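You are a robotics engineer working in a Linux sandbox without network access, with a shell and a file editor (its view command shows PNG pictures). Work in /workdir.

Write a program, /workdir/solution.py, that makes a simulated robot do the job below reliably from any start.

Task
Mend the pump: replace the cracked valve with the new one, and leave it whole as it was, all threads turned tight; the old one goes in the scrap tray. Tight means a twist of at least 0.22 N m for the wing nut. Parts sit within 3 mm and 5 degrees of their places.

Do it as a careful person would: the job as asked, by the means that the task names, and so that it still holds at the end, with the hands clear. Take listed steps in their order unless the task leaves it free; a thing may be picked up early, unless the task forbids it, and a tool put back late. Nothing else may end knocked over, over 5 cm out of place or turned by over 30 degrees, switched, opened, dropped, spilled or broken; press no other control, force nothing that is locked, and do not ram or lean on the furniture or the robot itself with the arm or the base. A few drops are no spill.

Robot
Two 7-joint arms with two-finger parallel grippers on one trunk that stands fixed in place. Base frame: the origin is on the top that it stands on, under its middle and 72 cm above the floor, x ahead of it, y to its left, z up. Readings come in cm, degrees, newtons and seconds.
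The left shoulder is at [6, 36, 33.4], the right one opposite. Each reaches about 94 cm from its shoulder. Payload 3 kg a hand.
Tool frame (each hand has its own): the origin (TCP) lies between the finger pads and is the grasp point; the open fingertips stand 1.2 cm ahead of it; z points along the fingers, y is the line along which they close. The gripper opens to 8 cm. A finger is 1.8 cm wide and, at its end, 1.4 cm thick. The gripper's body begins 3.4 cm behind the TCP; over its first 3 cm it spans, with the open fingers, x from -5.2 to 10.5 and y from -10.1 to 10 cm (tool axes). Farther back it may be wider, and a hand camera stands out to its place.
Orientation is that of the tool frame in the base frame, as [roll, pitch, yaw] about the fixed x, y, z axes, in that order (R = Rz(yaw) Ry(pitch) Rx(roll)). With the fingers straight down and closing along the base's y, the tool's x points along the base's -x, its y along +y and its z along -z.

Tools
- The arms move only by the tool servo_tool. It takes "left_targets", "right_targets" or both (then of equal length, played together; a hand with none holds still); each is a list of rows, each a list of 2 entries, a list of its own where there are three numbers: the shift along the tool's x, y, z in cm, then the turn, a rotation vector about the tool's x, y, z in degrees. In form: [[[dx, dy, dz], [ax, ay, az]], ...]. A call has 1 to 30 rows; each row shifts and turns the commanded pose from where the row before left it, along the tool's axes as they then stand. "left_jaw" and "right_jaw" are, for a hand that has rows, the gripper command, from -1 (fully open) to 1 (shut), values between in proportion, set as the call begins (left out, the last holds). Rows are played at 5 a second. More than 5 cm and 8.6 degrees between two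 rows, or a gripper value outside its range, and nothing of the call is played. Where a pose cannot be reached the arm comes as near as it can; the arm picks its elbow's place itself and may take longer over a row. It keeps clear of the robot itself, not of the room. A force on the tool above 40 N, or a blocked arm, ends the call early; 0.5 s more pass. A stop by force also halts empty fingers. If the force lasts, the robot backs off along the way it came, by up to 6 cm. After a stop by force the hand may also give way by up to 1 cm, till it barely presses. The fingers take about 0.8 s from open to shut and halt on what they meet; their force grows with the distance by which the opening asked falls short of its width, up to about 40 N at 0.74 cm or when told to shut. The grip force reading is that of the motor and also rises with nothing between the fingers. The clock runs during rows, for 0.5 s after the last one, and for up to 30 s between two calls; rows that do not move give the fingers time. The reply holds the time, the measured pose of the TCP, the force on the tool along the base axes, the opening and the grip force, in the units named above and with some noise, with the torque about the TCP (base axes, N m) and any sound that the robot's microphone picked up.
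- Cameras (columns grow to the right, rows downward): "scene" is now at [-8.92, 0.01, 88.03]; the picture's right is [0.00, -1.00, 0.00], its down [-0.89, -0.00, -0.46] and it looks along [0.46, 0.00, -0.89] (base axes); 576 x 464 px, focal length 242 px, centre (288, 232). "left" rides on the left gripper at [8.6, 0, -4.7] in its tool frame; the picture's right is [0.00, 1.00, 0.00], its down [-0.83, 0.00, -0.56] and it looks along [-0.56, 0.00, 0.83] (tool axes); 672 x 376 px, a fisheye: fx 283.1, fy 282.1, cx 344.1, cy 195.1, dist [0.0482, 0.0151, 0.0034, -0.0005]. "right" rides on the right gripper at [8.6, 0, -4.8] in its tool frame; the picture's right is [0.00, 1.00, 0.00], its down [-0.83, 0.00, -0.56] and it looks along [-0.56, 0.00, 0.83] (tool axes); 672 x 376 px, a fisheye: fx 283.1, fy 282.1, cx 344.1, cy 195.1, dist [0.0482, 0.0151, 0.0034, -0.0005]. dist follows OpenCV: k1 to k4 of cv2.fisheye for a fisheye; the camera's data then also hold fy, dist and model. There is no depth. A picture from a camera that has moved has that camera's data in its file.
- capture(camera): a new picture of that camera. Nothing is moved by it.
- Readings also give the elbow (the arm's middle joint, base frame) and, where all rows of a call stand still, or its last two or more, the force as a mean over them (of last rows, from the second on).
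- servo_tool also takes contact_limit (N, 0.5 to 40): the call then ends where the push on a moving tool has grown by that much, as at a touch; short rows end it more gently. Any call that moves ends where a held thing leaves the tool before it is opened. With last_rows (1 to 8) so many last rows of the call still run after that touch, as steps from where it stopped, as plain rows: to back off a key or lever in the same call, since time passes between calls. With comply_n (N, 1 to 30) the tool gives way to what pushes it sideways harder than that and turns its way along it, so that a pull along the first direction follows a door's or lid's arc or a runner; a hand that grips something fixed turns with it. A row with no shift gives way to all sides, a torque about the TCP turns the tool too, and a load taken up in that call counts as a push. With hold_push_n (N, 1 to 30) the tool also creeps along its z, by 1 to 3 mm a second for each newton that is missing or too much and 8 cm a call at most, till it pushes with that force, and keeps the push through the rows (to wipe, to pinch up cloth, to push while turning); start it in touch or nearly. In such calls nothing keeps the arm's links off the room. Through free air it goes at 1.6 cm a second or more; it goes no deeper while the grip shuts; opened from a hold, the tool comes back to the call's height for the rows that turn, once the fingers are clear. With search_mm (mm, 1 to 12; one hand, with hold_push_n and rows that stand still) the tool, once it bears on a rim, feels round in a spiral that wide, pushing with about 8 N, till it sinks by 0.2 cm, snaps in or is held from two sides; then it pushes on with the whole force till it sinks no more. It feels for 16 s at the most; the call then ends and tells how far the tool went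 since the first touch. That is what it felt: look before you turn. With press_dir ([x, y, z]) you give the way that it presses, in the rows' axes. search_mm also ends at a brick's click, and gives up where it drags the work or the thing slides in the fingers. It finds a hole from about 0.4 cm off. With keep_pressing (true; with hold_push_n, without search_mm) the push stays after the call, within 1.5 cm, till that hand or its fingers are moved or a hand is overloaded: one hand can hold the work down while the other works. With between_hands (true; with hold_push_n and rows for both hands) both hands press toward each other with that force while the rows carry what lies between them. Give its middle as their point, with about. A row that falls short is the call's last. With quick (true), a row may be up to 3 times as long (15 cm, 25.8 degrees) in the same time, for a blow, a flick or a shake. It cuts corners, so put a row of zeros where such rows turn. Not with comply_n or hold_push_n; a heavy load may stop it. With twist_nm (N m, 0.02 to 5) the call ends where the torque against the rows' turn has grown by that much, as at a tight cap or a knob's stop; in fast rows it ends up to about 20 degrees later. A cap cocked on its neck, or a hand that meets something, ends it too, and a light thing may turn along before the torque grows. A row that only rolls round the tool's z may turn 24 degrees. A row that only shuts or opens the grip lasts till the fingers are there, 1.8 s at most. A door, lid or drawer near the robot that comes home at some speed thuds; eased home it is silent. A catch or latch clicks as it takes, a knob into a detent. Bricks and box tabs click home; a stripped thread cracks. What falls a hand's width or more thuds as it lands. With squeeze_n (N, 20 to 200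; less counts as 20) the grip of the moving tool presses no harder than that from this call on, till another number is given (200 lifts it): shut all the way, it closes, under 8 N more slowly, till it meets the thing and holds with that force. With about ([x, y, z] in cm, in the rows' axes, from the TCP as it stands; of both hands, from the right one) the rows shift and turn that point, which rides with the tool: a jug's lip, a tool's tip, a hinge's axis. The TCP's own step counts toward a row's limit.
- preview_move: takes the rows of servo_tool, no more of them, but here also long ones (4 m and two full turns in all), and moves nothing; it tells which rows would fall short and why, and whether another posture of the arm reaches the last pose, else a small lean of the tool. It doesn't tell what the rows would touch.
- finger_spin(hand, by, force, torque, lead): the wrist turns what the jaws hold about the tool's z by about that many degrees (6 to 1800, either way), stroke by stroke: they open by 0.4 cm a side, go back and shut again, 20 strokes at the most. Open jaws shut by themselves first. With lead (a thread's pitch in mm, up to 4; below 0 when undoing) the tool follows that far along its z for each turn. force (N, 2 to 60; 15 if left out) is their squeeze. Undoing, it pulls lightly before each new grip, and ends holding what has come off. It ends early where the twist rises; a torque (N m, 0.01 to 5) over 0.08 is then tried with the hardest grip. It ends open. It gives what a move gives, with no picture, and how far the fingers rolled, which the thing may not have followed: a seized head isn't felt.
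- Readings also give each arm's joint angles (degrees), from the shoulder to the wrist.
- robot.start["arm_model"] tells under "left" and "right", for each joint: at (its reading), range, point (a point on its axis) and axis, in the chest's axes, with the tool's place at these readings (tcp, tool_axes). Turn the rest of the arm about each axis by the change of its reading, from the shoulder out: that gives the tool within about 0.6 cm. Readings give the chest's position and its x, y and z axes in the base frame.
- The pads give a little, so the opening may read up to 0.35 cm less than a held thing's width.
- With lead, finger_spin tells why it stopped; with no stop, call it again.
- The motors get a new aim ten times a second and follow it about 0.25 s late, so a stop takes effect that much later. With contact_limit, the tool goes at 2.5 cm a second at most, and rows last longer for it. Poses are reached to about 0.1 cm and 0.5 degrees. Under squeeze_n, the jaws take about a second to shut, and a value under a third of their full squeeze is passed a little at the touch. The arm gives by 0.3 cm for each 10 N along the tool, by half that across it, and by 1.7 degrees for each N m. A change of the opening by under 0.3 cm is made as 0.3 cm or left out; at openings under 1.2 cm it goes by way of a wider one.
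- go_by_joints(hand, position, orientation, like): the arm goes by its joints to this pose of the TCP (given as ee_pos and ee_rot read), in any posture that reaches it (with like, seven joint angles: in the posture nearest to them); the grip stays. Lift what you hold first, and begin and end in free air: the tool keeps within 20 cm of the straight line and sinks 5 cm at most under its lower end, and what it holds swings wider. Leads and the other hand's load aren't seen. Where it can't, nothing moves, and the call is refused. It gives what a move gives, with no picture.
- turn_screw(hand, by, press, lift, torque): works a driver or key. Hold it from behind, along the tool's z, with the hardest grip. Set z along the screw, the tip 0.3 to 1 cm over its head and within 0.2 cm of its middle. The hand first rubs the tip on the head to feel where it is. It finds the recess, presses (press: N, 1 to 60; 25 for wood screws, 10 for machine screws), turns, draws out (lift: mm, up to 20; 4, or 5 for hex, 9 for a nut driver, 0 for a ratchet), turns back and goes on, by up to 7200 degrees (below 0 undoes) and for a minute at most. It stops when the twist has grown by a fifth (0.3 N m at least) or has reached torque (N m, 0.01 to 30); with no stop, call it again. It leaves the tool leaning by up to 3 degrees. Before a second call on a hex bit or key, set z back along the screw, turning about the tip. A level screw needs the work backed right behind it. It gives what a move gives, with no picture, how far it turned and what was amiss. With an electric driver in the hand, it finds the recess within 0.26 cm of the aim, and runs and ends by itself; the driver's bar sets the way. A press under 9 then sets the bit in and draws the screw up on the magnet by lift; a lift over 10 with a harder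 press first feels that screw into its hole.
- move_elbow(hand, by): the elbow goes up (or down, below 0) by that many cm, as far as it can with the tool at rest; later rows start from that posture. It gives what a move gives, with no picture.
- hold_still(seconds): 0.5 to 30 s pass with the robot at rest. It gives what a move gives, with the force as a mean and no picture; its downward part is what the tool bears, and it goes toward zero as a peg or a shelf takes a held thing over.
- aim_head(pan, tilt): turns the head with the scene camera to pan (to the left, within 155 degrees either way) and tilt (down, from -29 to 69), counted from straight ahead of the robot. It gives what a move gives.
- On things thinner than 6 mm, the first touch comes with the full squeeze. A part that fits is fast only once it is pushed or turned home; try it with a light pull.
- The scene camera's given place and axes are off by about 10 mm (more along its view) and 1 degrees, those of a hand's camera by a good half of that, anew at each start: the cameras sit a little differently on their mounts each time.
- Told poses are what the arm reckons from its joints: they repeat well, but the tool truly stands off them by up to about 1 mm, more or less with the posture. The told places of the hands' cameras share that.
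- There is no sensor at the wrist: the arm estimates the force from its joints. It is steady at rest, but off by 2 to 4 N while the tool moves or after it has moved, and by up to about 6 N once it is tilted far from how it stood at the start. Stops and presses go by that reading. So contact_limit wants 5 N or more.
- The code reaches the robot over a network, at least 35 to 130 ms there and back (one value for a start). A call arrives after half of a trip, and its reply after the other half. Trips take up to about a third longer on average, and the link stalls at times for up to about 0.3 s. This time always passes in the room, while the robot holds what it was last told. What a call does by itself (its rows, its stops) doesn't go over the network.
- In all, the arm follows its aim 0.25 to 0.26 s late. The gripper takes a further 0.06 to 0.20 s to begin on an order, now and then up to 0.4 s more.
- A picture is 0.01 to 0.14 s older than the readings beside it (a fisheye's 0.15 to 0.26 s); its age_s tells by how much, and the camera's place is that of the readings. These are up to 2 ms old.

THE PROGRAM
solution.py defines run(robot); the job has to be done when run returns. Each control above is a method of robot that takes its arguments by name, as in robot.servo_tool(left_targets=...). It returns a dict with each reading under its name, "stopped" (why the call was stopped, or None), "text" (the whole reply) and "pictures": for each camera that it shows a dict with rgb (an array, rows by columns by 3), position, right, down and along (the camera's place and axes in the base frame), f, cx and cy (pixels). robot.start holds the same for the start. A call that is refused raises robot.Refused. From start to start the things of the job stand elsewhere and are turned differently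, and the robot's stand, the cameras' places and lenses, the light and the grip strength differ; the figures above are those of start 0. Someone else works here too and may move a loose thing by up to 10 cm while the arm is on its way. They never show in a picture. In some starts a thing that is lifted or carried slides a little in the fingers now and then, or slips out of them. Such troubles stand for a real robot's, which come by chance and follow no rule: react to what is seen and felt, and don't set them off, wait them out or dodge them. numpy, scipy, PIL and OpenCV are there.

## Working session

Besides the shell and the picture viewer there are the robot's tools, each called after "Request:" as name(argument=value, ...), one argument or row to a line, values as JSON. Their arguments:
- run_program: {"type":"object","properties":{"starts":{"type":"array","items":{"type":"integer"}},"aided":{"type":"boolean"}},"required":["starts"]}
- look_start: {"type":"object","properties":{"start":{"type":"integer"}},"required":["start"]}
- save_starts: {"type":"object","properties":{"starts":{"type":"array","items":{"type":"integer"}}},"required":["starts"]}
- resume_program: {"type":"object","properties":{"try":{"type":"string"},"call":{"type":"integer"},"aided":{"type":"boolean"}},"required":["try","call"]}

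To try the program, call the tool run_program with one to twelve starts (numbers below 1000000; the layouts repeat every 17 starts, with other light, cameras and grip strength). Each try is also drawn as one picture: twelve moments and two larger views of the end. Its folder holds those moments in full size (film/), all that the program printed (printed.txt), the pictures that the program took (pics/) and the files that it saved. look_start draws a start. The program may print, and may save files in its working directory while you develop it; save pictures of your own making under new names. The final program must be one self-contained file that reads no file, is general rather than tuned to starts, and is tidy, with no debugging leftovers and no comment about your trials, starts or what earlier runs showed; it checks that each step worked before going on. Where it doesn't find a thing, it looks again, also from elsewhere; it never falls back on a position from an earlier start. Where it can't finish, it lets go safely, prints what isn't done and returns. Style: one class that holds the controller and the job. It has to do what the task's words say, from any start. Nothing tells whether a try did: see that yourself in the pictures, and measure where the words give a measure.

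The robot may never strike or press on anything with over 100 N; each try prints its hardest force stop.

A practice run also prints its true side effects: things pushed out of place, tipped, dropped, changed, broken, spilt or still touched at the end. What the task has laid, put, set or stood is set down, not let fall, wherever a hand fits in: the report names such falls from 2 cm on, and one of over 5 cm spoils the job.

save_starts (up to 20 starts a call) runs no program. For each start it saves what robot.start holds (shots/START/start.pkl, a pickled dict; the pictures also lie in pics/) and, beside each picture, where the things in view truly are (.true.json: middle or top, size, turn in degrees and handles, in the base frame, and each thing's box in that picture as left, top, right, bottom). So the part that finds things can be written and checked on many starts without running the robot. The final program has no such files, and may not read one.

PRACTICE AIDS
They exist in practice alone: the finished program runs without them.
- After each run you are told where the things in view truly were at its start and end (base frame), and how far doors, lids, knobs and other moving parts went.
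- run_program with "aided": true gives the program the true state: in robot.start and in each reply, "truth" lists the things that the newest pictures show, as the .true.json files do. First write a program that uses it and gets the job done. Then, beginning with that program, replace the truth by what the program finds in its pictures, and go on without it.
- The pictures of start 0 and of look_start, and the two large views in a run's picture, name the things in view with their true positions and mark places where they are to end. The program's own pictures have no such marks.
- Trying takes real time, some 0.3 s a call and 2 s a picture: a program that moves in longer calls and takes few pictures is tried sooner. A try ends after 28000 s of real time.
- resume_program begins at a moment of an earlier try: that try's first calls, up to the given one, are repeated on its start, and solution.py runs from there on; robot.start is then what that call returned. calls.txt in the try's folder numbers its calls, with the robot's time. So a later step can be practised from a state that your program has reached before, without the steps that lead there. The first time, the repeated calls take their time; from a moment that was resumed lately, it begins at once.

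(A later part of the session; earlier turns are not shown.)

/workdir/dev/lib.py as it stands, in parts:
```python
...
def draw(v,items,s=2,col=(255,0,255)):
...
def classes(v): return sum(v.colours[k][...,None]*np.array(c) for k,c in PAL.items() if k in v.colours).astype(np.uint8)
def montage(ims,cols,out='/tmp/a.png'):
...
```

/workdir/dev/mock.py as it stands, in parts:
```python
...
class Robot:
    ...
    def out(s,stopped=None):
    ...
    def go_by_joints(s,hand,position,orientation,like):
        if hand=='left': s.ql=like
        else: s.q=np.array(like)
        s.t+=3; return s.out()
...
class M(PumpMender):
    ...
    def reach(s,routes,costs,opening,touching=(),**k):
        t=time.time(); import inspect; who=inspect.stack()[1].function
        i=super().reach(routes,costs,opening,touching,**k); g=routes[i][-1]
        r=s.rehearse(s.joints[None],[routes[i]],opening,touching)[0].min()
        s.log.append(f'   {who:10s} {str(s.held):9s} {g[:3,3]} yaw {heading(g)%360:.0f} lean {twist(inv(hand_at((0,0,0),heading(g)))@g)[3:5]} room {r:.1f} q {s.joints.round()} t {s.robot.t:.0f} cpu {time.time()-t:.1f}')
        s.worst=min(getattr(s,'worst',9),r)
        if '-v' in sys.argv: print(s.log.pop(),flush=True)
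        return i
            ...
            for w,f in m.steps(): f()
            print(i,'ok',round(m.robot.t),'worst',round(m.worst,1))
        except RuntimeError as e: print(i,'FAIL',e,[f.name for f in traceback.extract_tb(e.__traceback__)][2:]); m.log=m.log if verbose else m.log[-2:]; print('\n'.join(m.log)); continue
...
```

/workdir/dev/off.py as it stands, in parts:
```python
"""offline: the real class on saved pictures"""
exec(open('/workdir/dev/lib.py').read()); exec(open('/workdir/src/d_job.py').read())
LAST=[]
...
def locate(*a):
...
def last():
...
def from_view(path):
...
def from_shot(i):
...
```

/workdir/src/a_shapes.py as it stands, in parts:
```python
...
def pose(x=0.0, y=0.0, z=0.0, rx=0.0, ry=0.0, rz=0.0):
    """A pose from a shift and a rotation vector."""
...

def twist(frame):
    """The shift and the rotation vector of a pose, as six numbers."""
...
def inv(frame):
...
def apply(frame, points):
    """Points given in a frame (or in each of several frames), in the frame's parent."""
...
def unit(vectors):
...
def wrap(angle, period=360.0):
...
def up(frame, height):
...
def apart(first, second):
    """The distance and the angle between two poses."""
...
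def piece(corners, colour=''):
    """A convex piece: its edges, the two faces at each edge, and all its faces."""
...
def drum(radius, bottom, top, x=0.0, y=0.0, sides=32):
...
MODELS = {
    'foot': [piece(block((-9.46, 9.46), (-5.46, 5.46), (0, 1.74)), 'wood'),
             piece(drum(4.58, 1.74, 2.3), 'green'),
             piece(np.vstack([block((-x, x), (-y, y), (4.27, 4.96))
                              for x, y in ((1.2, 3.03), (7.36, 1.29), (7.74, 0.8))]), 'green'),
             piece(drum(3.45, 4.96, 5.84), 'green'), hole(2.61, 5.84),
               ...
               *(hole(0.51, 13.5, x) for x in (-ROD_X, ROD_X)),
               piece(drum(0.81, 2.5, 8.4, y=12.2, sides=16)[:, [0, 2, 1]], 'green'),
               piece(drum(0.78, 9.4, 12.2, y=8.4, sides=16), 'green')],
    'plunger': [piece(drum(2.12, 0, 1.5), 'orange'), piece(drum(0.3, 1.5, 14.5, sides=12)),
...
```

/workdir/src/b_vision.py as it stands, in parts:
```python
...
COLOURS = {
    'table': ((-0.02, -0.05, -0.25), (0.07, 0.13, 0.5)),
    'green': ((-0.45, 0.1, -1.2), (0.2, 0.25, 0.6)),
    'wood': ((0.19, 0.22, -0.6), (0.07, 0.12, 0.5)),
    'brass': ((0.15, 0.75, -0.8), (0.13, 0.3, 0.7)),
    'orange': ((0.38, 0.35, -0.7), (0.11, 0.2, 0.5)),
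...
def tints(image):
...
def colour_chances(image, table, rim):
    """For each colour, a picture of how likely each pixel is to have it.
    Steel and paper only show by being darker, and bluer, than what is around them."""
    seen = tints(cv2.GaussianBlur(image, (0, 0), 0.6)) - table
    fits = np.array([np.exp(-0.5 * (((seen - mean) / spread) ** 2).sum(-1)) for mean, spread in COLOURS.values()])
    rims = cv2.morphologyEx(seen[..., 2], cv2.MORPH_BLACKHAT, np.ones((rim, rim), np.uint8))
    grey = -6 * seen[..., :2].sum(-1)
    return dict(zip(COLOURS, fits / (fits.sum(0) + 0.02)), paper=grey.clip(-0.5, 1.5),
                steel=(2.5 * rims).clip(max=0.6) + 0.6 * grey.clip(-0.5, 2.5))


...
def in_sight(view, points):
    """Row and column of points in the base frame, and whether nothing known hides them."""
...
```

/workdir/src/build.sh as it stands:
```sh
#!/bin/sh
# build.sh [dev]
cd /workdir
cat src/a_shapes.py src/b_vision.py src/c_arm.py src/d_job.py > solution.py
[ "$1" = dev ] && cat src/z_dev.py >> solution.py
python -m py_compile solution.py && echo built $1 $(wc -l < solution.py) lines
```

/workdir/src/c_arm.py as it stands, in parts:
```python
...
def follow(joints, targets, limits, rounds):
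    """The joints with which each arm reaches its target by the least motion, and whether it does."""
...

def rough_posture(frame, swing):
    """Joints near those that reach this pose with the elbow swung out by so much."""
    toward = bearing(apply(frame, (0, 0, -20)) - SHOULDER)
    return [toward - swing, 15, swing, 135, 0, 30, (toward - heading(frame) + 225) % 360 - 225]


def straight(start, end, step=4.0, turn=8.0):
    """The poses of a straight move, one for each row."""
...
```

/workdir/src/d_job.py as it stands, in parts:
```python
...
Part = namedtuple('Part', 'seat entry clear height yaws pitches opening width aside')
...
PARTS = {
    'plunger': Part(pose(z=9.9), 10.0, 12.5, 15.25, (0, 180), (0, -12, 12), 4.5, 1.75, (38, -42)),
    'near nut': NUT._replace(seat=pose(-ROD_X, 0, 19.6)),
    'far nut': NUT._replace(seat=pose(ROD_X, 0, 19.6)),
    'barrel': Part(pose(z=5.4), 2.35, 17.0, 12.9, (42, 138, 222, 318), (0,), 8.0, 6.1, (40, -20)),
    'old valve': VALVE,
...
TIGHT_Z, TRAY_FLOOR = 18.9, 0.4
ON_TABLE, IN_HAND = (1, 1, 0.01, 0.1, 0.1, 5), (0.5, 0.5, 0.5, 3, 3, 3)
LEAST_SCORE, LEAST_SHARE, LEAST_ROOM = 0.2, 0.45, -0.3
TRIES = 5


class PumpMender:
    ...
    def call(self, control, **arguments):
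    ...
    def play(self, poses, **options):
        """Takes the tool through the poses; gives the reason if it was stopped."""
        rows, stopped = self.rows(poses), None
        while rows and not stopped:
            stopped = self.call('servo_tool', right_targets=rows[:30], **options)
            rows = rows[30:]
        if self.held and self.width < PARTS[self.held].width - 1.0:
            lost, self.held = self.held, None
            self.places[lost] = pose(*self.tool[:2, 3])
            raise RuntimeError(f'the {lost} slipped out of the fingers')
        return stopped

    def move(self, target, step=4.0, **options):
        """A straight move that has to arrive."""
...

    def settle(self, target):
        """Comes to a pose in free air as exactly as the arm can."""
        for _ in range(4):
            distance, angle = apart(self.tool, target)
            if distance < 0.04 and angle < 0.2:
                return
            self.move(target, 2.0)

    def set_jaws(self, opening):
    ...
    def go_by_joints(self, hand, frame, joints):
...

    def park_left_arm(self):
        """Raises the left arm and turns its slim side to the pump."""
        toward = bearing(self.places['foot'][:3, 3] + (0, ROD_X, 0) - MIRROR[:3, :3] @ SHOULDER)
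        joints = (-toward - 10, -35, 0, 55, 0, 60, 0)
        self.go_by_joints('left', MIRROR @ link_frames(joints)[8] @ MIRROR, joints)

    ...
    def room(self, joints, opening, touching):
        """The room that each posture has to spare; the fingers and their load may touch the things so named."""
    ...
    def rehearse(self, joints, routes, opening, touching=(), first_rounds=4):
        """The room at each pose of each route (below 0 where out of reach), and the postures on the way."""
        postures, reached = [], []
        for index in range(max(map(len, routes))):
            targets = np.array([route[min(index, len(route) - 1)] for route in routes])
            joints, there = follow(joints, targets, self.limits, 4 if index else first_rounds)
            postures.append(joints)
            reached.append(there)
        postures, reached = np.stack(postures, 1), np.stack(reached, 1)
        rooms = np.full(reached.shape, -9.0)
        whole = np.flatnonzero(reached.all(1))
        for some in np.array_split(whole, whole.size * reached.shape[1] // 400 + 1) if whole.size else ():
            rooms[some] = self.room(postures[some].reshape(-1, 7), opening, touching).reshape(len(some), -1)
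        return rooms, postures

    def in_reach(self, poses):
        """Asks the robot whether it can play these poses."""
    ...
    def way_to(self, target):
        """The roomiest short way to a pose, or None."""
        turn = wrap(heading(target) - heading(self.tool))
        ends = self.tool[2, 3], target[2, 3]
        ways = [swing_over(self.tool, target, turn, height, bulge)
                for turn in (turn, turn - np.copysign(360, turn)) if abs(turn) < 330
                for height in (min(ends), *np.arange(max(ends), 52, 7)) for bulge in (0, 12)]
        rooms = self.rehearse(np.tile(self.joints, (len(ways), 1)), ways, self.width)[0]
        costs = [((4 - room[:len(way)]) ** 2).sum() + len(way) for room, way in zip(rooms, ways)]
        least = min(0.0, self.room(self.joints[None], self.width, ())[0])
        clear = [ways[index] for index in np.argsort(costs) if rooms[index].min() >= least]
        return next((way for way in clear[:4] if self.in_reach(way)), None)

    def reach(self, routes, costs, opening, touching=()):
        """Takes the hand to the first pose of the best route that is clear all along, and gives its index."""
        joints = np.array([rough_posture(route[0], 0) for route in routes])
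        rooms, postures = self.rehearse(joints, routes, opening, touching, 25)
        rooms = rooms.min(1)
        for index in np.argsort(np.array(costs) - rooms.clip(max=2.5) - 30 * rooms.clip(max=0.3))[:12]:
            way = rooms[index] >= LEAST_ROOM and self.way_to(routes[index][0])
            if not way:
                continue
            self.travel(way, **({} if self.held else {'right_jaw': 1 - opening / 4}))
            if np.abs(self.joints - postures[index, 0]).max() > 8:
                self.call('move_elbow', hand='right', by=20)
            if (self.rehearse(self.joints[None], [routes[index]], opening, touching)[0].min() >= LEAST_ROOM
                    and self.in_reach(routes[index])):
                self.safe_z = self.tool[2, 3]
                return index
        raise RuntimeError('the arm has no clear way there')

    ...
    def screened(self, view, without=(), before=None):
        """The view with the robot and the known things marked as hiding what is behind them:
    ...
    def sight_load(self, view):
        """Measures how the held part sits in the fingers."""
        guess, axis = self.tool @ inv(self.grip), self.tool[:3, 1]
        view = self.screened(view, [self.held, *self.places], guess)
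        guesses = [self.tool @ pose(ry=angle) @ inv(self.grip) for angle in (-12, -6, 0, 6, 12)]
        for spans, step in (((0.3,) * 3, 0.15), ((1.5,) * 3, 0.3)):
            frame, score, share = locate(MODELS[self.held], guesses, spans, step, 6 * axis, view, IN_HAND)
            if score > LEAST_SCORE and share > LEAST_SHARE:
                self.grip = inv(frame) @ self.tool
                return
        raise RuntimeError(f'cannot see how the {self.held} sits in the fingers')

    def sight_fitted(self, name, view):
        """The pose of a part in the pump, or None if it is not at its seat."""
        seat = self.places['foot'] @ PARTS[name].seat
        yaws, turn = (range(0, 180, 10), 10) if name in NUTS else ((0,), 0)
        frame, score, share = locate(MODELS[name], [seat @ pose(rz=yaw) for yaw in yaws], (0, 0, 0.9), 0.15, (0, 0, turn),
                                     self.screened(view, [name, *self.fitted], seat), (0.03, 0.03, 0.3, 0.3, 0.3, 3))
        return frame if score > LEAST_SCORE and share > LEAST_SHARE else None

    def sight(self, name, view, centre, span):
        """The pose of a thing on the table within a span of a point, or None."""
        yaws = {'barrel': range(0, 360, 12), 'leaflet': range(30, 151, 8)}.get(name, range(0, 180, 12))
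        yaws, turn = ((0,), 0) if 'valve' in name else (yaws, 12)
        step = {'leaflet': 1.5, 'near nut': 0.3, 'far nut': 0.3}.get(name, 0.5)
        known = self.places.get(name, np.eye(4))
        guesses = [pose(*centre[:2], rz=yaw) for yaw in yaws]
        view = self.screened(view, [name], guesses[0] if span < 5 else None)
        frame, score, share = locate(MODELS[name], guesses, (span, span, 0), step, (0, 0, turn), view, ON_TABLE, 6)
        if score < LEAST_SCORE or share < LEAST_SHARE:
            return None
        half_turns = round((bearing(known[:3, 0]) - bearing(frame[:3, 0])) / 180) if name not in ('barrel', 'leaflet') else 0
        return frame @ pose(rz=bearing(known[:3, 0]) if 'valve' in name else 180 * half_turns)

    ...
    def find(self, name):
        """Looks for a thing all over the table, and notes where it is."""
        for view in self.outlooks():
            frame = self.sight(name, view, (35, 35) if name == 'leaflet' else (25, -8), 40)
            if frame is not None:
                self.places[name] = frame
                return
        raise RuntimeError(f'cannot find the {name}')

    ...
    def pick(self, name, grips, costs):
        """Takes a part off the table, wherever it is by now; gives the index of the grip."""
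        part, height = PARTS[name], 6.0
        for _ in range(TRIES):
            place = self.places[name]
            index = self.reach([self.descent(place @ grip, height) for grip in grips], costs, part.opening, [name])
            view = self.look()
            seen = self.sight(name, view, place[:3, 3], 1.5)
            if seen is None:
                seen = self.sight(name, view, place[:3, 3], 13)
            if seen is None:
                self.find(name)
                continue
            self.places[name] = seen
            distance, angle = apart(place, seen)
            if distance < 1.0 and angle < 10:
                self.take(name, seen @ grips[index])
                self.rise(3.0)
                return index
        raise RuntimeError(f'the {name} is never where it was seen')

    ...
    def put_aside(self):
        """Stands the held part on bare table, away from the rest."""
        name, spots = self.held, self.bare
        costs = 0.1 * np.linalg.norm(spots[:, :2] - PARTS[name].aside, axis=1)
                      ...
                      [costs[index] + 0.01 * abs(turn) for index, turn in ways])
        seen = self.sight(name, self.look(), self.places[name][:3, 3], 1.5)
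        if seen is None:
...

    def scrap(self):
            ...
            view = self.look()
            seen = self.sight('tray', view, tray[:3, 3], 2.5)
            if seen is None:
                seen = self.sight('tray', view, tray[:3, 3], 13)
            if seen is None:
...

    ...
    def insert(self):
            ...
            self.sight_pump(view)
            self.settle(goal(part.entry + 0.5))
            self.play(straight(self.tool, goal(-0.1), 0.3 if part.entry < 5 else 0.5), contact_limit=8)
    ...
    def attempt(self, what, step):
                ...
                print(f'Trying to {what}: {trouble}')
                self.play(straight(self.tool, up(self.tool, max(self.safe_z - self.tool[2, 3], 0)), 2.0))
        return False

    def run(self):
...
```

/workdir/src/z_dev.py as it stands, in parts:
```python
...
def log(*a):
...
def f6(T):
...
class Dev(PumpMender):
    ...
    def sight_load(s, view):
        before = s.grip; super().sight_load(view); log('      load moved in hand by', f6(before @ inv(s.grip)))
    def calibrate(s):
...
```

View /tmp/a.png

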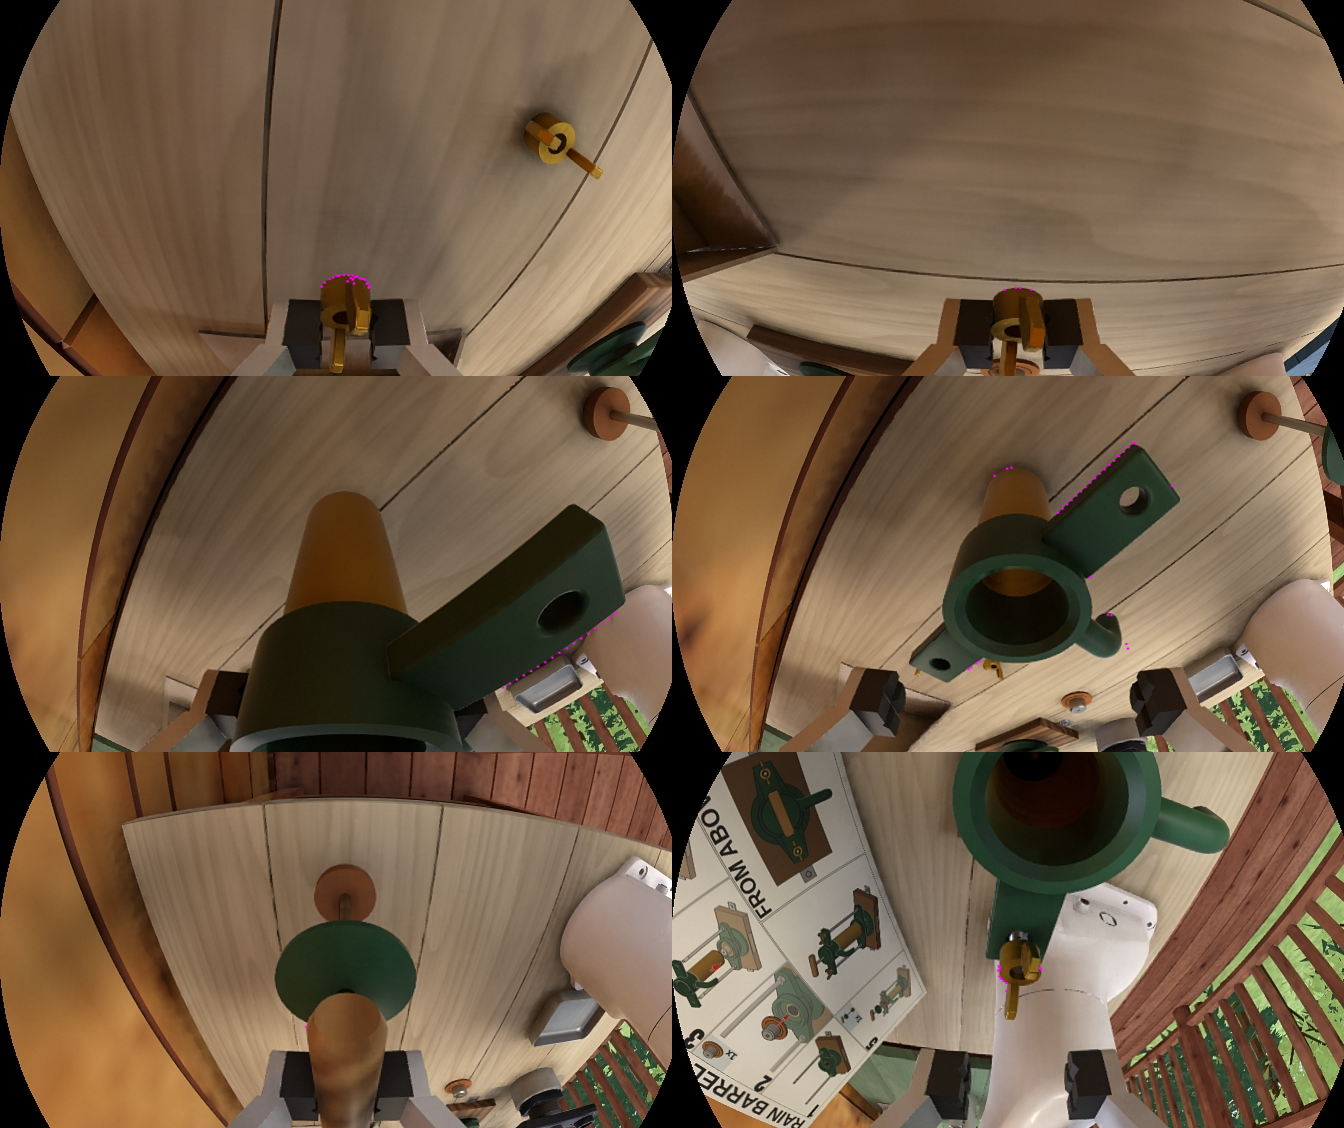

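```bash
cd /workdir; python - <<'EOF'
def rep(a,b,cnt=1):
    global s
    assert s.count(a)>=1,a
    s=s.replace(a,b,cnt)
p='src/d_job.py'; s=open(p).read()
rep("""            if np.abs(self.joints - postures[index, 0]).max() > 8:
                self.call('move_elbow', hand='right', by=20)
            if (self.rehearse(self.joints[None], [routes[index]], opening, touching)[0].min() >= LEAST_ROOM
                    and self.in_reach(routes[index])):
""","""            if room_from_here(routes[index]) < min(rooms[index], 1.2) - 0.2:
                self.raise_elbow()
            if room_from_here(routes[index]) >= LEAST_ROOM and self.in_reach(routes[index]):
""")
rep("""        joints = np.array([rough_posture(route[0], 0) for route in routes])
        rooms, postures = self.rehearse(joints, routes, opening, touching, 25)
        rooms = rooms.min(1)
""","""        def room_from_here(route):
            return self.rehearse(self.joints[None], [route], opening, touching).min()

        rooms = self.rehearse(np.array([rough_posture(route[0]) for route in routes]), routes, opening, touching, 25).min(1)
""")
rep("""        \"\"\"The room at each pose of each route (below 0 where out of reach), and the postures on the way.\"\"\"""","""        \"\"\"The room at each pose of each route, from these postures on; below 0 where it is out of reach.\"\"\"""")
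rep("        return rooms, postures\n","        return rooms\n")
rep("ways, self.width)[0]\n","ways, self.width)\n")
rep("""    def park_left_arm(self):""","""    def raise_elbow(self):
        \"\"\"Brings the elbow back over the line from shoulder to wrist, bit by bit, with the tool at rest.\"\"\"
        tool = self.tool[None]
        goal = follow(np.array([rough_posture(self.tool)]), tool, self.limits, 25)[0][0]
        goal[6] = self.joints[6] + wrap(goal[6] - self.joints[6])
        for steps_left in range(round(np.abs(goal - self.joints).max() / 15), 0, -1):
            joints, there = follow(self.joints[None] + (goal - self.joints) / steps_left, tool, self.limits, 8)
            if not there[0] or self.room(joints, self.width, ())[0] < 0.5:
                return
            self.go_by_joints('right', tool[0], joints[0])

    def park_left_arm(self):""")
rep("""    def settle(self, target):
        \"\"\"Comes to a pose in free air as exactly as the arm can.\"\"\"
        for _ in range(4):
            distance, angle = apart(self.tool, target)
            if distance < 0.04 and angle < 0.2:
                return
            self.move(target, 2.0)
""","""    def settle(self, target, within=0.15):
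        \"\"\"Comes to a pose in free air, till the fingertips or the foot of their load are so near their place.\"\"\"
        foot = inv(self.grip) if self.held else np.eye(4)
        for _ in range(8):
            miss = (self.tool @ foot - target @ foot)[:3, 3]
            if np.linalg.norm(miss * (1, 1, 0.3)) < within and apart(self.tool, target)[1] < 4 * within + 0.4:
                return
            self.move(target, 2.0)
""")
rep("self.settle(goal(part.entry + 0.5))","self.settle(goal(part.entry + 0.5), 0.05)")
rep("        if self.held and self.width < PARTS[self.held].width - 1.0:","        if self.held and self.width < 0.2:")
a=s.index("        guesses = [self.tool @ pose(ry=angle) @ inv(self.grip)"); b=s.index("    def sight_fitted")
s=s[:a]+'''        guesses = [self.tool @ pose(ry=angle) @ inv(self.grip) for angle in (-12, -6, 0, 6, 12)]
        frame, score, share = locate(MODELS[self.held], guesses, (0, 0, 1.6), 0.2, 6 * axis, view, IN_HAND, 3)
        if score < LEAST_SCORE or share < LEAST_SHARE:
            raise RuntimeError(f'cannot see how the {self.held} sits in the fingers')
        self.grip = inv(frame) @ self.tool

'''+s[b:]
rep("(0.5, 0.5, 0.5, 3, 3, 3)","(0.08, 0.08, 0.3, 2, 2, 2)")
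rep("""        if score < LEAST_SCORE or share < LEAST_SHARE:
            return None
        half_turns""","""        around = apply(frame, self.skins[name][self.skins[name][:, 2] < 0.2]) * (1, 1, 0)
        cells, seen = in_sight(view, around + 3 * unit(around - frame[:3, 3]))
        on_table = (view.colours['table'][cells][seen] > 0.5).sum() > 0.4 * seen.sum()
        at_feet = min(np.linalg.norm(frame[:2, 3] - foot) for foot in FEET) < 9
        if at_feet or not on_table or score < LEAST_SCORE or share < (0.7 if name == 'tray' else LEAST_SHARE):
            return None
        half_turns""")
rep("TRIES = 5\n","FEET = ((6, -36), (-2, -36), (6, 36), (-2, 36))\nTRIES = 5\n")
rep("""                self.play(straight(self.tool, up(self.tool, max(self.safe_z - self.tool[2, 3], 0)), 2.0))
""","""                self.play(straight(self.tool, up(self.tool, max(self.safe_z - self.tool[2, 3], 0)), 2.0))
                self.raise_elbow()
""")
rep("'plunger': Part(pose(z=9.9), 10.0, 12.5, 15.25,","'plunger': Part(pose(z=9.9), 10.0, 12.5, 14.9,")
open(p,'w').write(s)
p='src/c_arm.py'; s=open(p).read()
rep("""def rough_posture(frame, swing):
    \"\"\"Joints near those that reach this pose with the elbow swung out by so much.\"\"\"""","""def rough_posture(frame):
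    \"\"\"Joints near those that reach this pose with the elbow up.\"\"\"""")
rep("[toward - swing, 15, swing, 135,","[toward, 15, 0, 135,")
open(p,'w').write(s)
p='src/z_dev.py'; s=open(p).read()
rep("touching)[0].min()","touching).min()")
rep("""        before = s.grip; super().sight_load(view); log('      load moved in hand by', f6(before @ inv(s.grip)))""",
"""        before = s.grip; log('      load expected at', f6(s.tool @ inv(before))); super().sight_load(view); log('      load moved in hand by', f6(before @ inv(s.grip)))""")
open(p,'w').write(s)
p='dev/mock.py'; s=open(p).read()
rep("touching)[0].min()","touching).min()")
rep("else: s.q=np.array(like)","else: s.q=np.array(like); s.nj=getattr(s,'nj',0)+1")
rep("round(m.worst,1))","round(m.worst,1),'reposes',getattr(m.robot,'nj',0),'qmax3',round(m.q3))")
rep("s.worst=min(","s.q3=max(getattr(s,'q3',0),abs(s.joints[2])); s.worst=min(")
open(p,'w').write(s)
EOF
src/build.sh dev
cat > /tmp/t.py <<'EOF'
exec(open('/workdir/dev/off.py').read())
for n in (42,90,142,169,194,199,206):
    m,v,d=from_view(f'runs/013_start1/view_{n}.pkl'); print(n,m.held,twist(m.tool@inv(m.grip))[[0,1,2,5]],end=' -> '); m.sight_load(v); print(last(),[(t['centre'],t['yaw'],t['tilt']) for t in d['truth'] if 'centre' in t and np.linalg.norm(np.array(t['centre'][:2])-m.tool[:2,3])<4])
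for n in (194,199,206,212,219,200,207,213,220,48):
    m,v,d=from_view(f'runs/013_start1/view_{n}.pkl'); r=m.sight('tray',v,(4,-21) if d['name']=='right' else (25,-8),13 if d['name']=='right' else 40); print(n,d['name'],last(),r is not None)
print([[from_shot(i)[0].sight(nm,from_shot(i)[1],(35,35) if nm=='leaflet' else (25,-8),40) is not None for nm in ('tray','new valve','leaflet')] for i in (0,4,12,13,14,15)])
EOF
python /tmp/t.py & (timeout 400 python dev/mock.py 0 1 4 8 12 13 | tail -12); wait
```

```text
built dev 1251 lines
42 plunger [ 38.02 -40.94   4.09  89.92] -> [ 38.06 -40.85   4.02  89.78] tilt 0.2 sc 0.38 sh 0.81 0.2s [([38.1, -41.0, 12.1], -90.0, 0)]
90 near nut [ 34.06  -1.97   4.04 168.98] -> [ 34.16  -1.99   4.04 169.15] tilt 1.0 sc 0.24 sh 0.87 0.1s [([34.1, -2.0, 5.2], 169.0, 0)]
142 far nut [41.02  4.09  3.88 85.29] -> [41.03  4.2   3.32 86.37] tilt 1.2 sc 0.44 sh 0.83 0.1s [([41.0, 4.0, 4.6], 87.0, 1)]
169 barrel [ 46.82 -20.01   3.68  89.68] -> 0 ok 284 worst 0.9 reposes 2 qmax3 69
1 FAIL the arm has no clear way there ['fetch_valve', 'pick', 'reach', 'reach']
   scrap      old valve [  4.  -19.5   3.8] yaw 90 lean [ 0. 40.] room 1.6 q [121. -14. -30. 171.  -5.  62.   8.] t 145 cpu 0.5
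   set_down   old valve [  4.  -19.5   3.8] yaw 90 lean [ 0. 40.] room 1.6 q [124.  -2. -30. 170.   2.  52.   2.] t 146 cpu 0.2
4 ok 283 worst 0.4 reposes 6 qmax3 84
8 FAIL the arm has no clear way there ['pick', 'reach', 'reach']
   insert     near nut  [12.   8.6 21.1] yaw 105 lean [ 0. -0.] room 3.6 q [118. -13. -36. 143. -10.  48. -15.] t 236 cpu 0.2
   go_to_nut  None      [14.1  6.7 21.5] yaw 5 lean [ 0. -0.] room 2.2 q [104. -11. -21. 143.  -6.  48.  81.] t 246 cpu 0.7
12 ok 262 worst 0.9 reposes 1 qmax3 55
13 FAIL the arm has no clear way there ['pick', 'reach', 'reach']
   insert     near nut  [17.  13.6 21.1] yaw 105 lean [ 0. -0.] room 3.6 q [133.  -1. -56. 132.  -2.  48. -26.] t 214 cpu 0.2
   go_to_nut  None      [15.1 15.7 21.5] yaw 180 lean [0. 0.] room 2.5 q [152.  -4. -74. 132.  -5.  49. -99.] t 223 cpu 0.8Traceback (most recent call last):
  File "/tmp/t.py", line 3, in <module>
    m,v,d=from_view(f'runs/013_start1/view_{n}.pkl'); print(n,m.held,twist(m.tool@inv(m.grip))[[0,1,2,5]],end=' -> '); m.sight_load(v); print(last(),[(t['centre'],t['yaw'],t['tilt']) for t in d['truth'] if 'centre' in t and np.linalg.norm(np.array(t['centre'][:2])-m.tool[:2,3])<4])
                                                                                                                       ~~~~~~~~~~~~^^^
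  File "<string>", line 282, in sight_load
RuntimeError: cannot see how the barrel sits in the fingers
```

```bash
cd /workdir; python - <<'EOF'
def rep(a,b,cnt=1):
    global s
    assert s.count(a)>=1,a
    s=s.replace(a,b,cnt)
p='src/d_job.py'; s=open(p).read()
rep("""            if room_from_here(routes[index]) < min(rooms[index], 1.2) - 0.2:
""","""            if abs(self.joints[2]) > 25 or room_from_here(routes[index]) < min(rooms[index], 1.2) - 0.2:
""")
open(p,'w').write(s)
EOF
cat > /tmp/t.py <<'EOF'
exec(open('/workdir/dev/off.py').read())
ims=[]
for n in (169,175):
    m,v,d=from_view(f'runs/013_start1/view_{n}.pkl'); nm,fit_,out=d['fits'][-1]; v=m.screened(v,list(m.places)+['barrel']); ims+=[draw(v,[(MODELS[nm],out[0])],1),classes(v)]
    t=tints(v.image)-m.table_tints['right']
    for x,y in ((300,280),(380,260),(560,150),(500,250),(340,180),(330,120),(430,110),(290,220)): print(n,(x,y),v.image[y,x].round(),t[y,x])
montage(ims,2)
EOF
python /tmp/t.py & (timeout 400 python dev/mock.py 1 8 13 | tail -12); wait
```

```text
169 (300, 280) [27. 24.  8.] [-0.09  0.55 -1.33]
169 (380, 260) [24. 23. 10.] [-0.14  0.37 -1.37]
169 (560, 150) [28. 23.  7.] [-0.01  0.59 -1.36]
169 (500, 250) [29. 40. 25.] [-0.44  0.16 -0.91]
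169 (340, 180) [85. 46.  7.] [ 0.39  1.19 -0.78]
169 (330, 120) [84. 50. 18.] [ 0.29  0.63 -0.7 ]
169 (430, 110) [104.  87.  69.] [-0.01 -0.01 -0.19]
169 (290, 220) [82. 51. 23.] [ 0.27  0.44 -0.69]
175 (300, 280) [52. 64. 52.] [-0.36 -0.03 -0.49]
175 (380, 260) [29. 25. 11.] [-0.05  0.38 -1.3 ]
175 (560, 150) [144. 123. 103.] [-0.03 -0.05  0.13]
175 (500, 250) [185. 160. 128.] [-0.03 -0.02  0.38]
175 (340, 180) [36. 50. 34.] [-0.47  0.12 -0.7 ]
175 (330, 120) [90. 54. 19.] [ 0.3   0.65 -0.63]
175 (430, 110) [32. 40. 24.] [-0.36  0.2  -0.9 ]
175 (290, 220) [30. 53. 36.] [-0.65  0.12 -0.66]
1 ok 333 worst 0.9 reposes 26 qmax3 24
8 ok 377 worst 0.9 reposes 32 qmax3 51
13 ok 380 worst 0.6 reposes 35 qmax3 40
```

View /tmp/a.png

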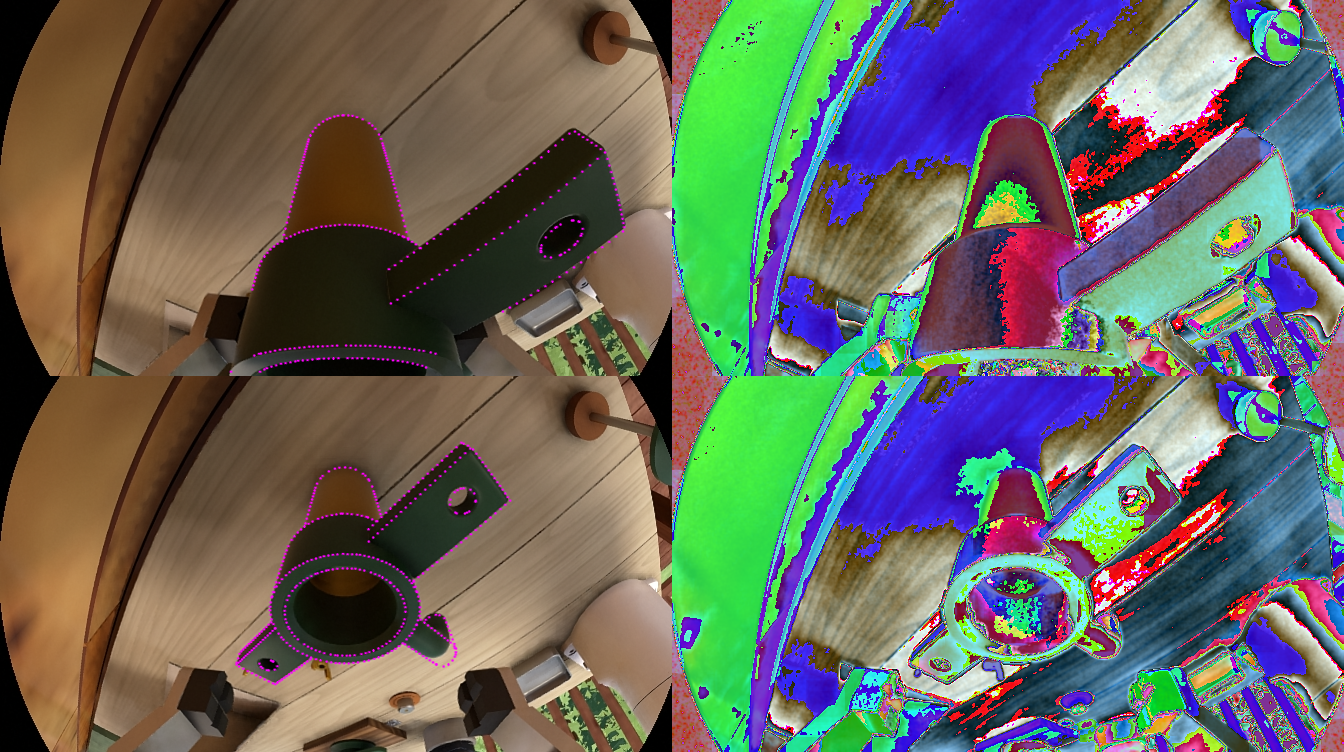

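```bash
cd /workdir; python - <<'EOF'
def rep(a,b,cnt=1):
    global s
    assert s.count(a)>=1,a
    s=s.replace(a,b,cnt)
p='src/b_vision.py'; s=open(p).read()
rep("""    'wood': ((0.19""","""    'shaded green': ((-0.12, 0.42, -1.5), (0.1, 0.15, 0.4)),
    'wood': ((0.19""")
rep("'brass': ((0.15, 0.75, -0.8), (0.13, 0.3, 0.7))","'brass': ((0.2, 0.8, -0.8), (0.13, 0.3, 0.7))")
rep("""    return dict(zip(COLOURS, fits / (fits.sum(0) + 0.02)), paper=grey.clip(-0.5, 1.5),
                steel=(2.5 * rims).clip(max=0.6) + 0.6 * grey.clip(-0.5, 2.5))
""","""    chances = dict(zip(COLOURS, fits / (fits.sum(0) + 0.02)))
    return dict(chances, green=chances['green'] + chances['shaded green'], paper=grey.clip(-0.5, 1.5),
                steel=(2.5 * rims).clip(max=0.6) + 0.6 * grey.clip(-0.5, 2.5))
""")
open(p,'w').write(s)
p='src/d_job.py'; s=open(p).read()
rep("""        frame, score, share = locate(MODELS[self.held], guesses, (0, 0, 1.6), 0.2, 6 * axis, view, IN_HAND, 3)
        if score < LEAST_SCORE or share < LEAST_SHARE:""","""        frame, _, share = locate(MODELS[self.held], guesses, (0, 0, 1.6), 0.2, 6 * axis, view, IN_HAND, 3)
        if share < LEAST_SHARE:""")
open(p,'w').write(s)
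p='src/a_shapes.py'; s=open(p).read()
rep("piece(drum(0.81, 2.5, 8.4, y=12.2, sides=16)[:, [0, 2, 1]], 'green'),\n               piece(drum(0.78, 9.4, 12.2, y=8.4, sides=16), 'green')]",
    "piece(drum(0.81, 2.5, 7.4, y=12.2, sides=16)[:, [0, 2, 1]], 'green'),\n               piece(drum(0.78, 9.4, 11.4, y=8.4, sides=16), 'green')]")
open(p,'w').write(s)
EOF
src/build.sh dev
cat > /tmp/t.py <<'EOF'
exec(open('/workdir/dev/off.py').read())
for n in (42,90,142,169,194,199,206):
    m,v,d=from_view(f'runs/013_start1/view_{n}.pkl'); print(n,m.held,twist(m.tool@inv(m.grip))[[0,1,2,5]],end=' -> '); m.sight_load(v); print(last(),[(t['centre'],t['yaw'],t['tilt']) for t in d['truth'] if 'centre' in t and np.linalg.norm(np.array(t['centre'][:2])-m.tool[:2,3])<4])
for n in (194,199,206,212,219,200,207,213,220,48):
    m,v,d=from_view(f'runs/013_start1/view_{n}.pkl'); r=m.sight('tray',v,(4,-21) if d['name']=='right' else (25,-8),13 if d['name']=='right' else 40); print(n,d['name'],last(),r is not None)
for i in range(17):
    m,v,d=from_shot(i); print(i,last()[-23:],end=' ')
    for nm in ('leaflet','new valve','tray'):
        r=m.sight(nm,v,(35,35) if nm=='leaflet' else (25,-8),40); t=d[nm] if nm!='tray' else d['scrap']; print(nm,last()[-20:-5],None if r is None else np.linalg.norm(r[:2,3]-t.get('centre',t.get('top'))[:2]).round(1),end=' | ')
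        if r is not None: m.places[nm]=r
    print()
EOF
python /tmp/t.py
```

```text
built dev 1253 lines
42 plunger [ 38.02 -40.94   4.09  89.92] -> [ 38.06 -40.85   4.02  89.78] tilt 0.2 sc 0.40 sh 0.81 0.2s [([38.1, -41.0, 12.1], -90.0, 0)]
90 near nut [ 34.06  -1.97   4.04 168.98] -> [ 33.93  -1.99   3.92 169.03] tilt 2.0 sc 0.34 sh 0.90 0.1s [([34.1, -2.0, 5.2], 169.0, 0)]
142 far nut [41.02  4.09  3.88 85.29] -> [41.03  4.2   3.32 86.35] tilt 1.3 sc 0.48 sh 0.80 0.1s [([41.0, 4.0, 4.6], 87.0, 1)]
169 barrel [ 46.82 -20.01   3.68  89.68] -> [ 46.79 -19.93   3.7   89.06] tilt 0.3 sc 0.22 sh 0.75 0.5s [([43.8, -20.0, 11.0], -90.0, 0)]
194 old valve [  3.14 -21.39  10.02  45.6 ] -> [  3.14 -21.31  10.02  45.83] tilt 38.4 sc 0.19 sh 0.74 0.1s [([3.1, -20.7, 10.9], -140.0, 40), ([4.0, -21.0, 1.1], 0.0, 0)]
199 old valve [  5.58 -20.22   9.98  31.73] -> [  5.61 -20.19   9.97  31.98] tilt 38.3 sc 0.28 sh 0.72 0.1s [([5.8, -19.6, 10.8], -154.0, 40), ([4.0, -21.0, 1.1], 0.0, 0)]
206 old valve [ 22.94 -18.23   9.73 -55.46] -> [ 23.08 -18.27   9.59 -55.61] tilt 26.2 sc 0.33 sh 0.71 0.1s [([23.4, -18.4, 10.7], 119.0, 30)]
194 right [   3.77  -20.79   -0.   -179.99] tilt 0.0 sc 0.57 sh 0.74 0.4s True
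199 right [  4.09 -20.82  -0.   179.99] tilt 0.0 sc 0.46 sh 0.81 0.4s True
206 right [ -0.32 -28.85   0.    40.4 ] tilt 0.0 sc 0.35 sh 0.55 0.4s False
212 right [  3.95 -20.8   -0.    -0.12] tilt 0.0 sc 0.55 sh 0.95 0.4s True
219 right [ -4.45 -15.7    0.     0.04] tilt 0.0 sc 0.44 sh 0.76 0.3s True
200 scene [-14.81   2.55   0.   -20.1 ] tilt 0.0 sc 0.34 sh 0.80 1.7s True
207 scene [  3.9  -20.52  -0.   179.77] tilt 0.0 sc 0.61 sh 0.93 1.7s True
213 scene [-14.85   2.56   0.   -20.13] tilt 0.0 sc 0.36 sh 0.75 1.6s True
220 scene [  3.92 -20.54  -0.   179.58] tilt 0.0 sc 0.62 sh 0.95 1.6s True
48 right [  6.61 -21.95   0.   148.76] tilt 0.0 sc 0.37 sh 0.54 0.3s False
0 .0 sc 0.50 sh 0.78 1.0s leaflet sc 0.81 sh 0.93 1.8 | new valve sc 0.44 sh 0.91 0.2 | tray sc 0.44 sh 0.80 0.5 | 
1 .0 sc 0.51 sh 0.86 1.1s leaflet sc 0.82 sh 0.86 1.0 | new valve sc 0.40 sh 0.94 0.1 | tray sc 0.65 sh 0.89 0.4 | 
2 .0 sc 0.51 sh 0.85 1.0s leaflet sc 0.82 sh 0.86 0.6 | new valve sc 0.48 sh 0.90 0.5 | tray sc 0.51 sh 0.93 0.8 | 
3 .0 sc 0.52 sh 0.82 1.0s leaflet sc 0.93 sh 0.98 0.3 | new valve sc 0.41 sh 0.81 0.1 | tray sc 0.55 sh 0.83 0.4 | 
4 .0 sc 0.46 sh 0.82 1.0s leaflet sc 0.91 sh 0.94 0.9 | new valve sc 0.51 sh 0.91 0.3 | tray sc 0.44 sh 0.88 0.6 | 
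5 .0 sc 0.53 sh 0.82 1.0s leaflet sc 0.80 sh 0.95 0.8 | new valve sc 0.56 sh 0.90 0.5 | tray sc 0.59 sh 0.88 0.4 | 
6 .0 sc 0.54 sh 0.91 1.0s leaflet sc 0.77 sh 0.99 0.2 | new valve sc 0.36 sh 0.92 0.3 | tray sc 0.62 sh 0.89 0.6 | 
7 .0 sc 0.50 sh 0.84 1.1s leaflet sc 0.69 sh 0.90 1.2 | new valve sc 0.54 sh 0.92 0.3 | tray sc 0.68 sh 0.95 0.6 | 
8 .0 sc 0.55 sh 0.89 1.0s leaflet sc 0.92 sh 0.96 0.9 | new valve sc 0.46 sh 0.97 0.6 | tray sc 0.58 sh 0.95 0.5 | 
9 .0 sc 0.55 sh 0.84 1.0s leaflet sc 0.86 sh 0.94 0.6 | new valve sc 0.34 sh 0.87 0.3 | tray sc 0.66 sh 0.93 0.3 | 
10 .0 sc 0.52 sh 0.86 1.0s leaflet sc 0.90 sh 0.97 0.4 | new valve sc 0.44 sh 0.92 0.2 | tray sc 0.53 sh 0.90 0.5 | 
11 .0 sc 0.60 sh 0.85 1.0s leaflet sc 0.74 sh 0.93 0.6 | new valve sc 0.36 sh 0.94 0.4 | tray sc 0.58 sh 0.85 0.5 | 
12 .0 sc 0.54 sh 0.81 1.1s leaflet sc 0.91 sh 0.94 0.2 | new valve sc 0.55 sh 0.83 0.2 | tray sc 0.51 sh 0.86 0.2 | 
13 .0 sc 0.49 sh 0.80 1.0s leaflet sc 0.71 sh 0.84 1.2 | new valve sc 0.29 sh 0.93 0.3 | tray sc 0.60 sh 0.88 0.8 | 
14 .0 sc 0.48 sh 0.90 1.0s leaflet sc 0.96 sh 0.94 0.9 | new valve sc 0.31 sh 0.97 0.6 | tray sc 0.57 sh 0.96 0.7 | 
15 .0 sc 0.59 sh 0.86 1.0s leaflet sc 0.94 sh 0.98 0.6 | new valve sc 0.44 sh 0.91 0.1 | tray sc 0.68 sh 0.88 0.7 | 
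16 .0 sc 0.52 sh 0.89 1.0s leaflet sc 0.89 sh 0.98 0.4 | new valve sc 0.38 sh 0.88 0.3 | tray sc 0.61 sh 0.93 0.3 | 
```

```bash
cd /workdir; python - <<'EOF'
def rep(a,b,cnt=1):
    global s
    assert s.count(a)>=1,a
    s=s.replace(a,b,cnt)
p='src/d_job.py'; s=open(p).read()
rep('''    def sight(self, name, view, centre, span):
        """The pose of a thing on the table within a span of a point, or None."""
''','''    def sight(self, name, view, span=None):
        """The pose of a thing on the table, or None; with a span, only so far from where it was last."""
''')
rep("""        guesses = [pose(*centre[:2], rz=yaw) for yaw in yaws]
        view = self.screened(view, [name], guesses[0] if span < 5 else None)
        frame, score, share = locate(MODELS[name], guesses, (span, span, 0), step, (0, 0, turn), view, ON_TABLE, 6)
""","""        centre, spans = (known[:2, 3], (span, span, 0)) if span else ((28, 25 if name == 'leaflet' else -5), (33, 45, 0))
        guesses = [pose(*centre, rz=yaw) for yaw in yaws]
        view = self.screened(view, [name], known if span and span < 5 else None)
        frame, score, share = locate(MODELS[name], guesses, spans, step, (0, 0, turn), view, ON_TABLE, 6)
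""")
rep("""        if at_feet or not on_table or score < LEAST_SCORE or share < (0.7 if name == 'tray' else LEAST_SHARE):""",
"""        least_score, least_share = (0.38, 0.65) if name == 'tray' else (LEAST_SCORE, LEAST_SHARE)
        if at_feet or not on_table or score < least_score or share < least_share:""")
s=s.replace("self.sight(name, view, (35, 35) if name == 'leaflet' else (25, -8), 40)","self.sight(name, view)")
s=s.replace("place[:3, 3], 1.5)","1.5)").replace("place[:3, 3], 13)","13)").replace("tray[:3, 3], 2.5)","2.5)").replace("tray[:3, 3], 13)","13)").replace("self.places[name][:3, 3], 1.5)","1.5)")
open(p,'w').write(s)
EOF
grep -n "self.sight(" src/d_job.py; src/build.sh dev
```

```text
324:            frame = self.sight(name, view)
390:            frame = self.sight(name, view)
435:            seen = self.sight(name, view, 1.5)
437:                seen = self.sight(name, view, 13)
470:        seen = self.sight(name, self.look(), 1.5)
487:            seen = self.sight('tray', view, 2.5)
489:                seen = self.sight('tray', view, 13)
built dev 1255 lines
```

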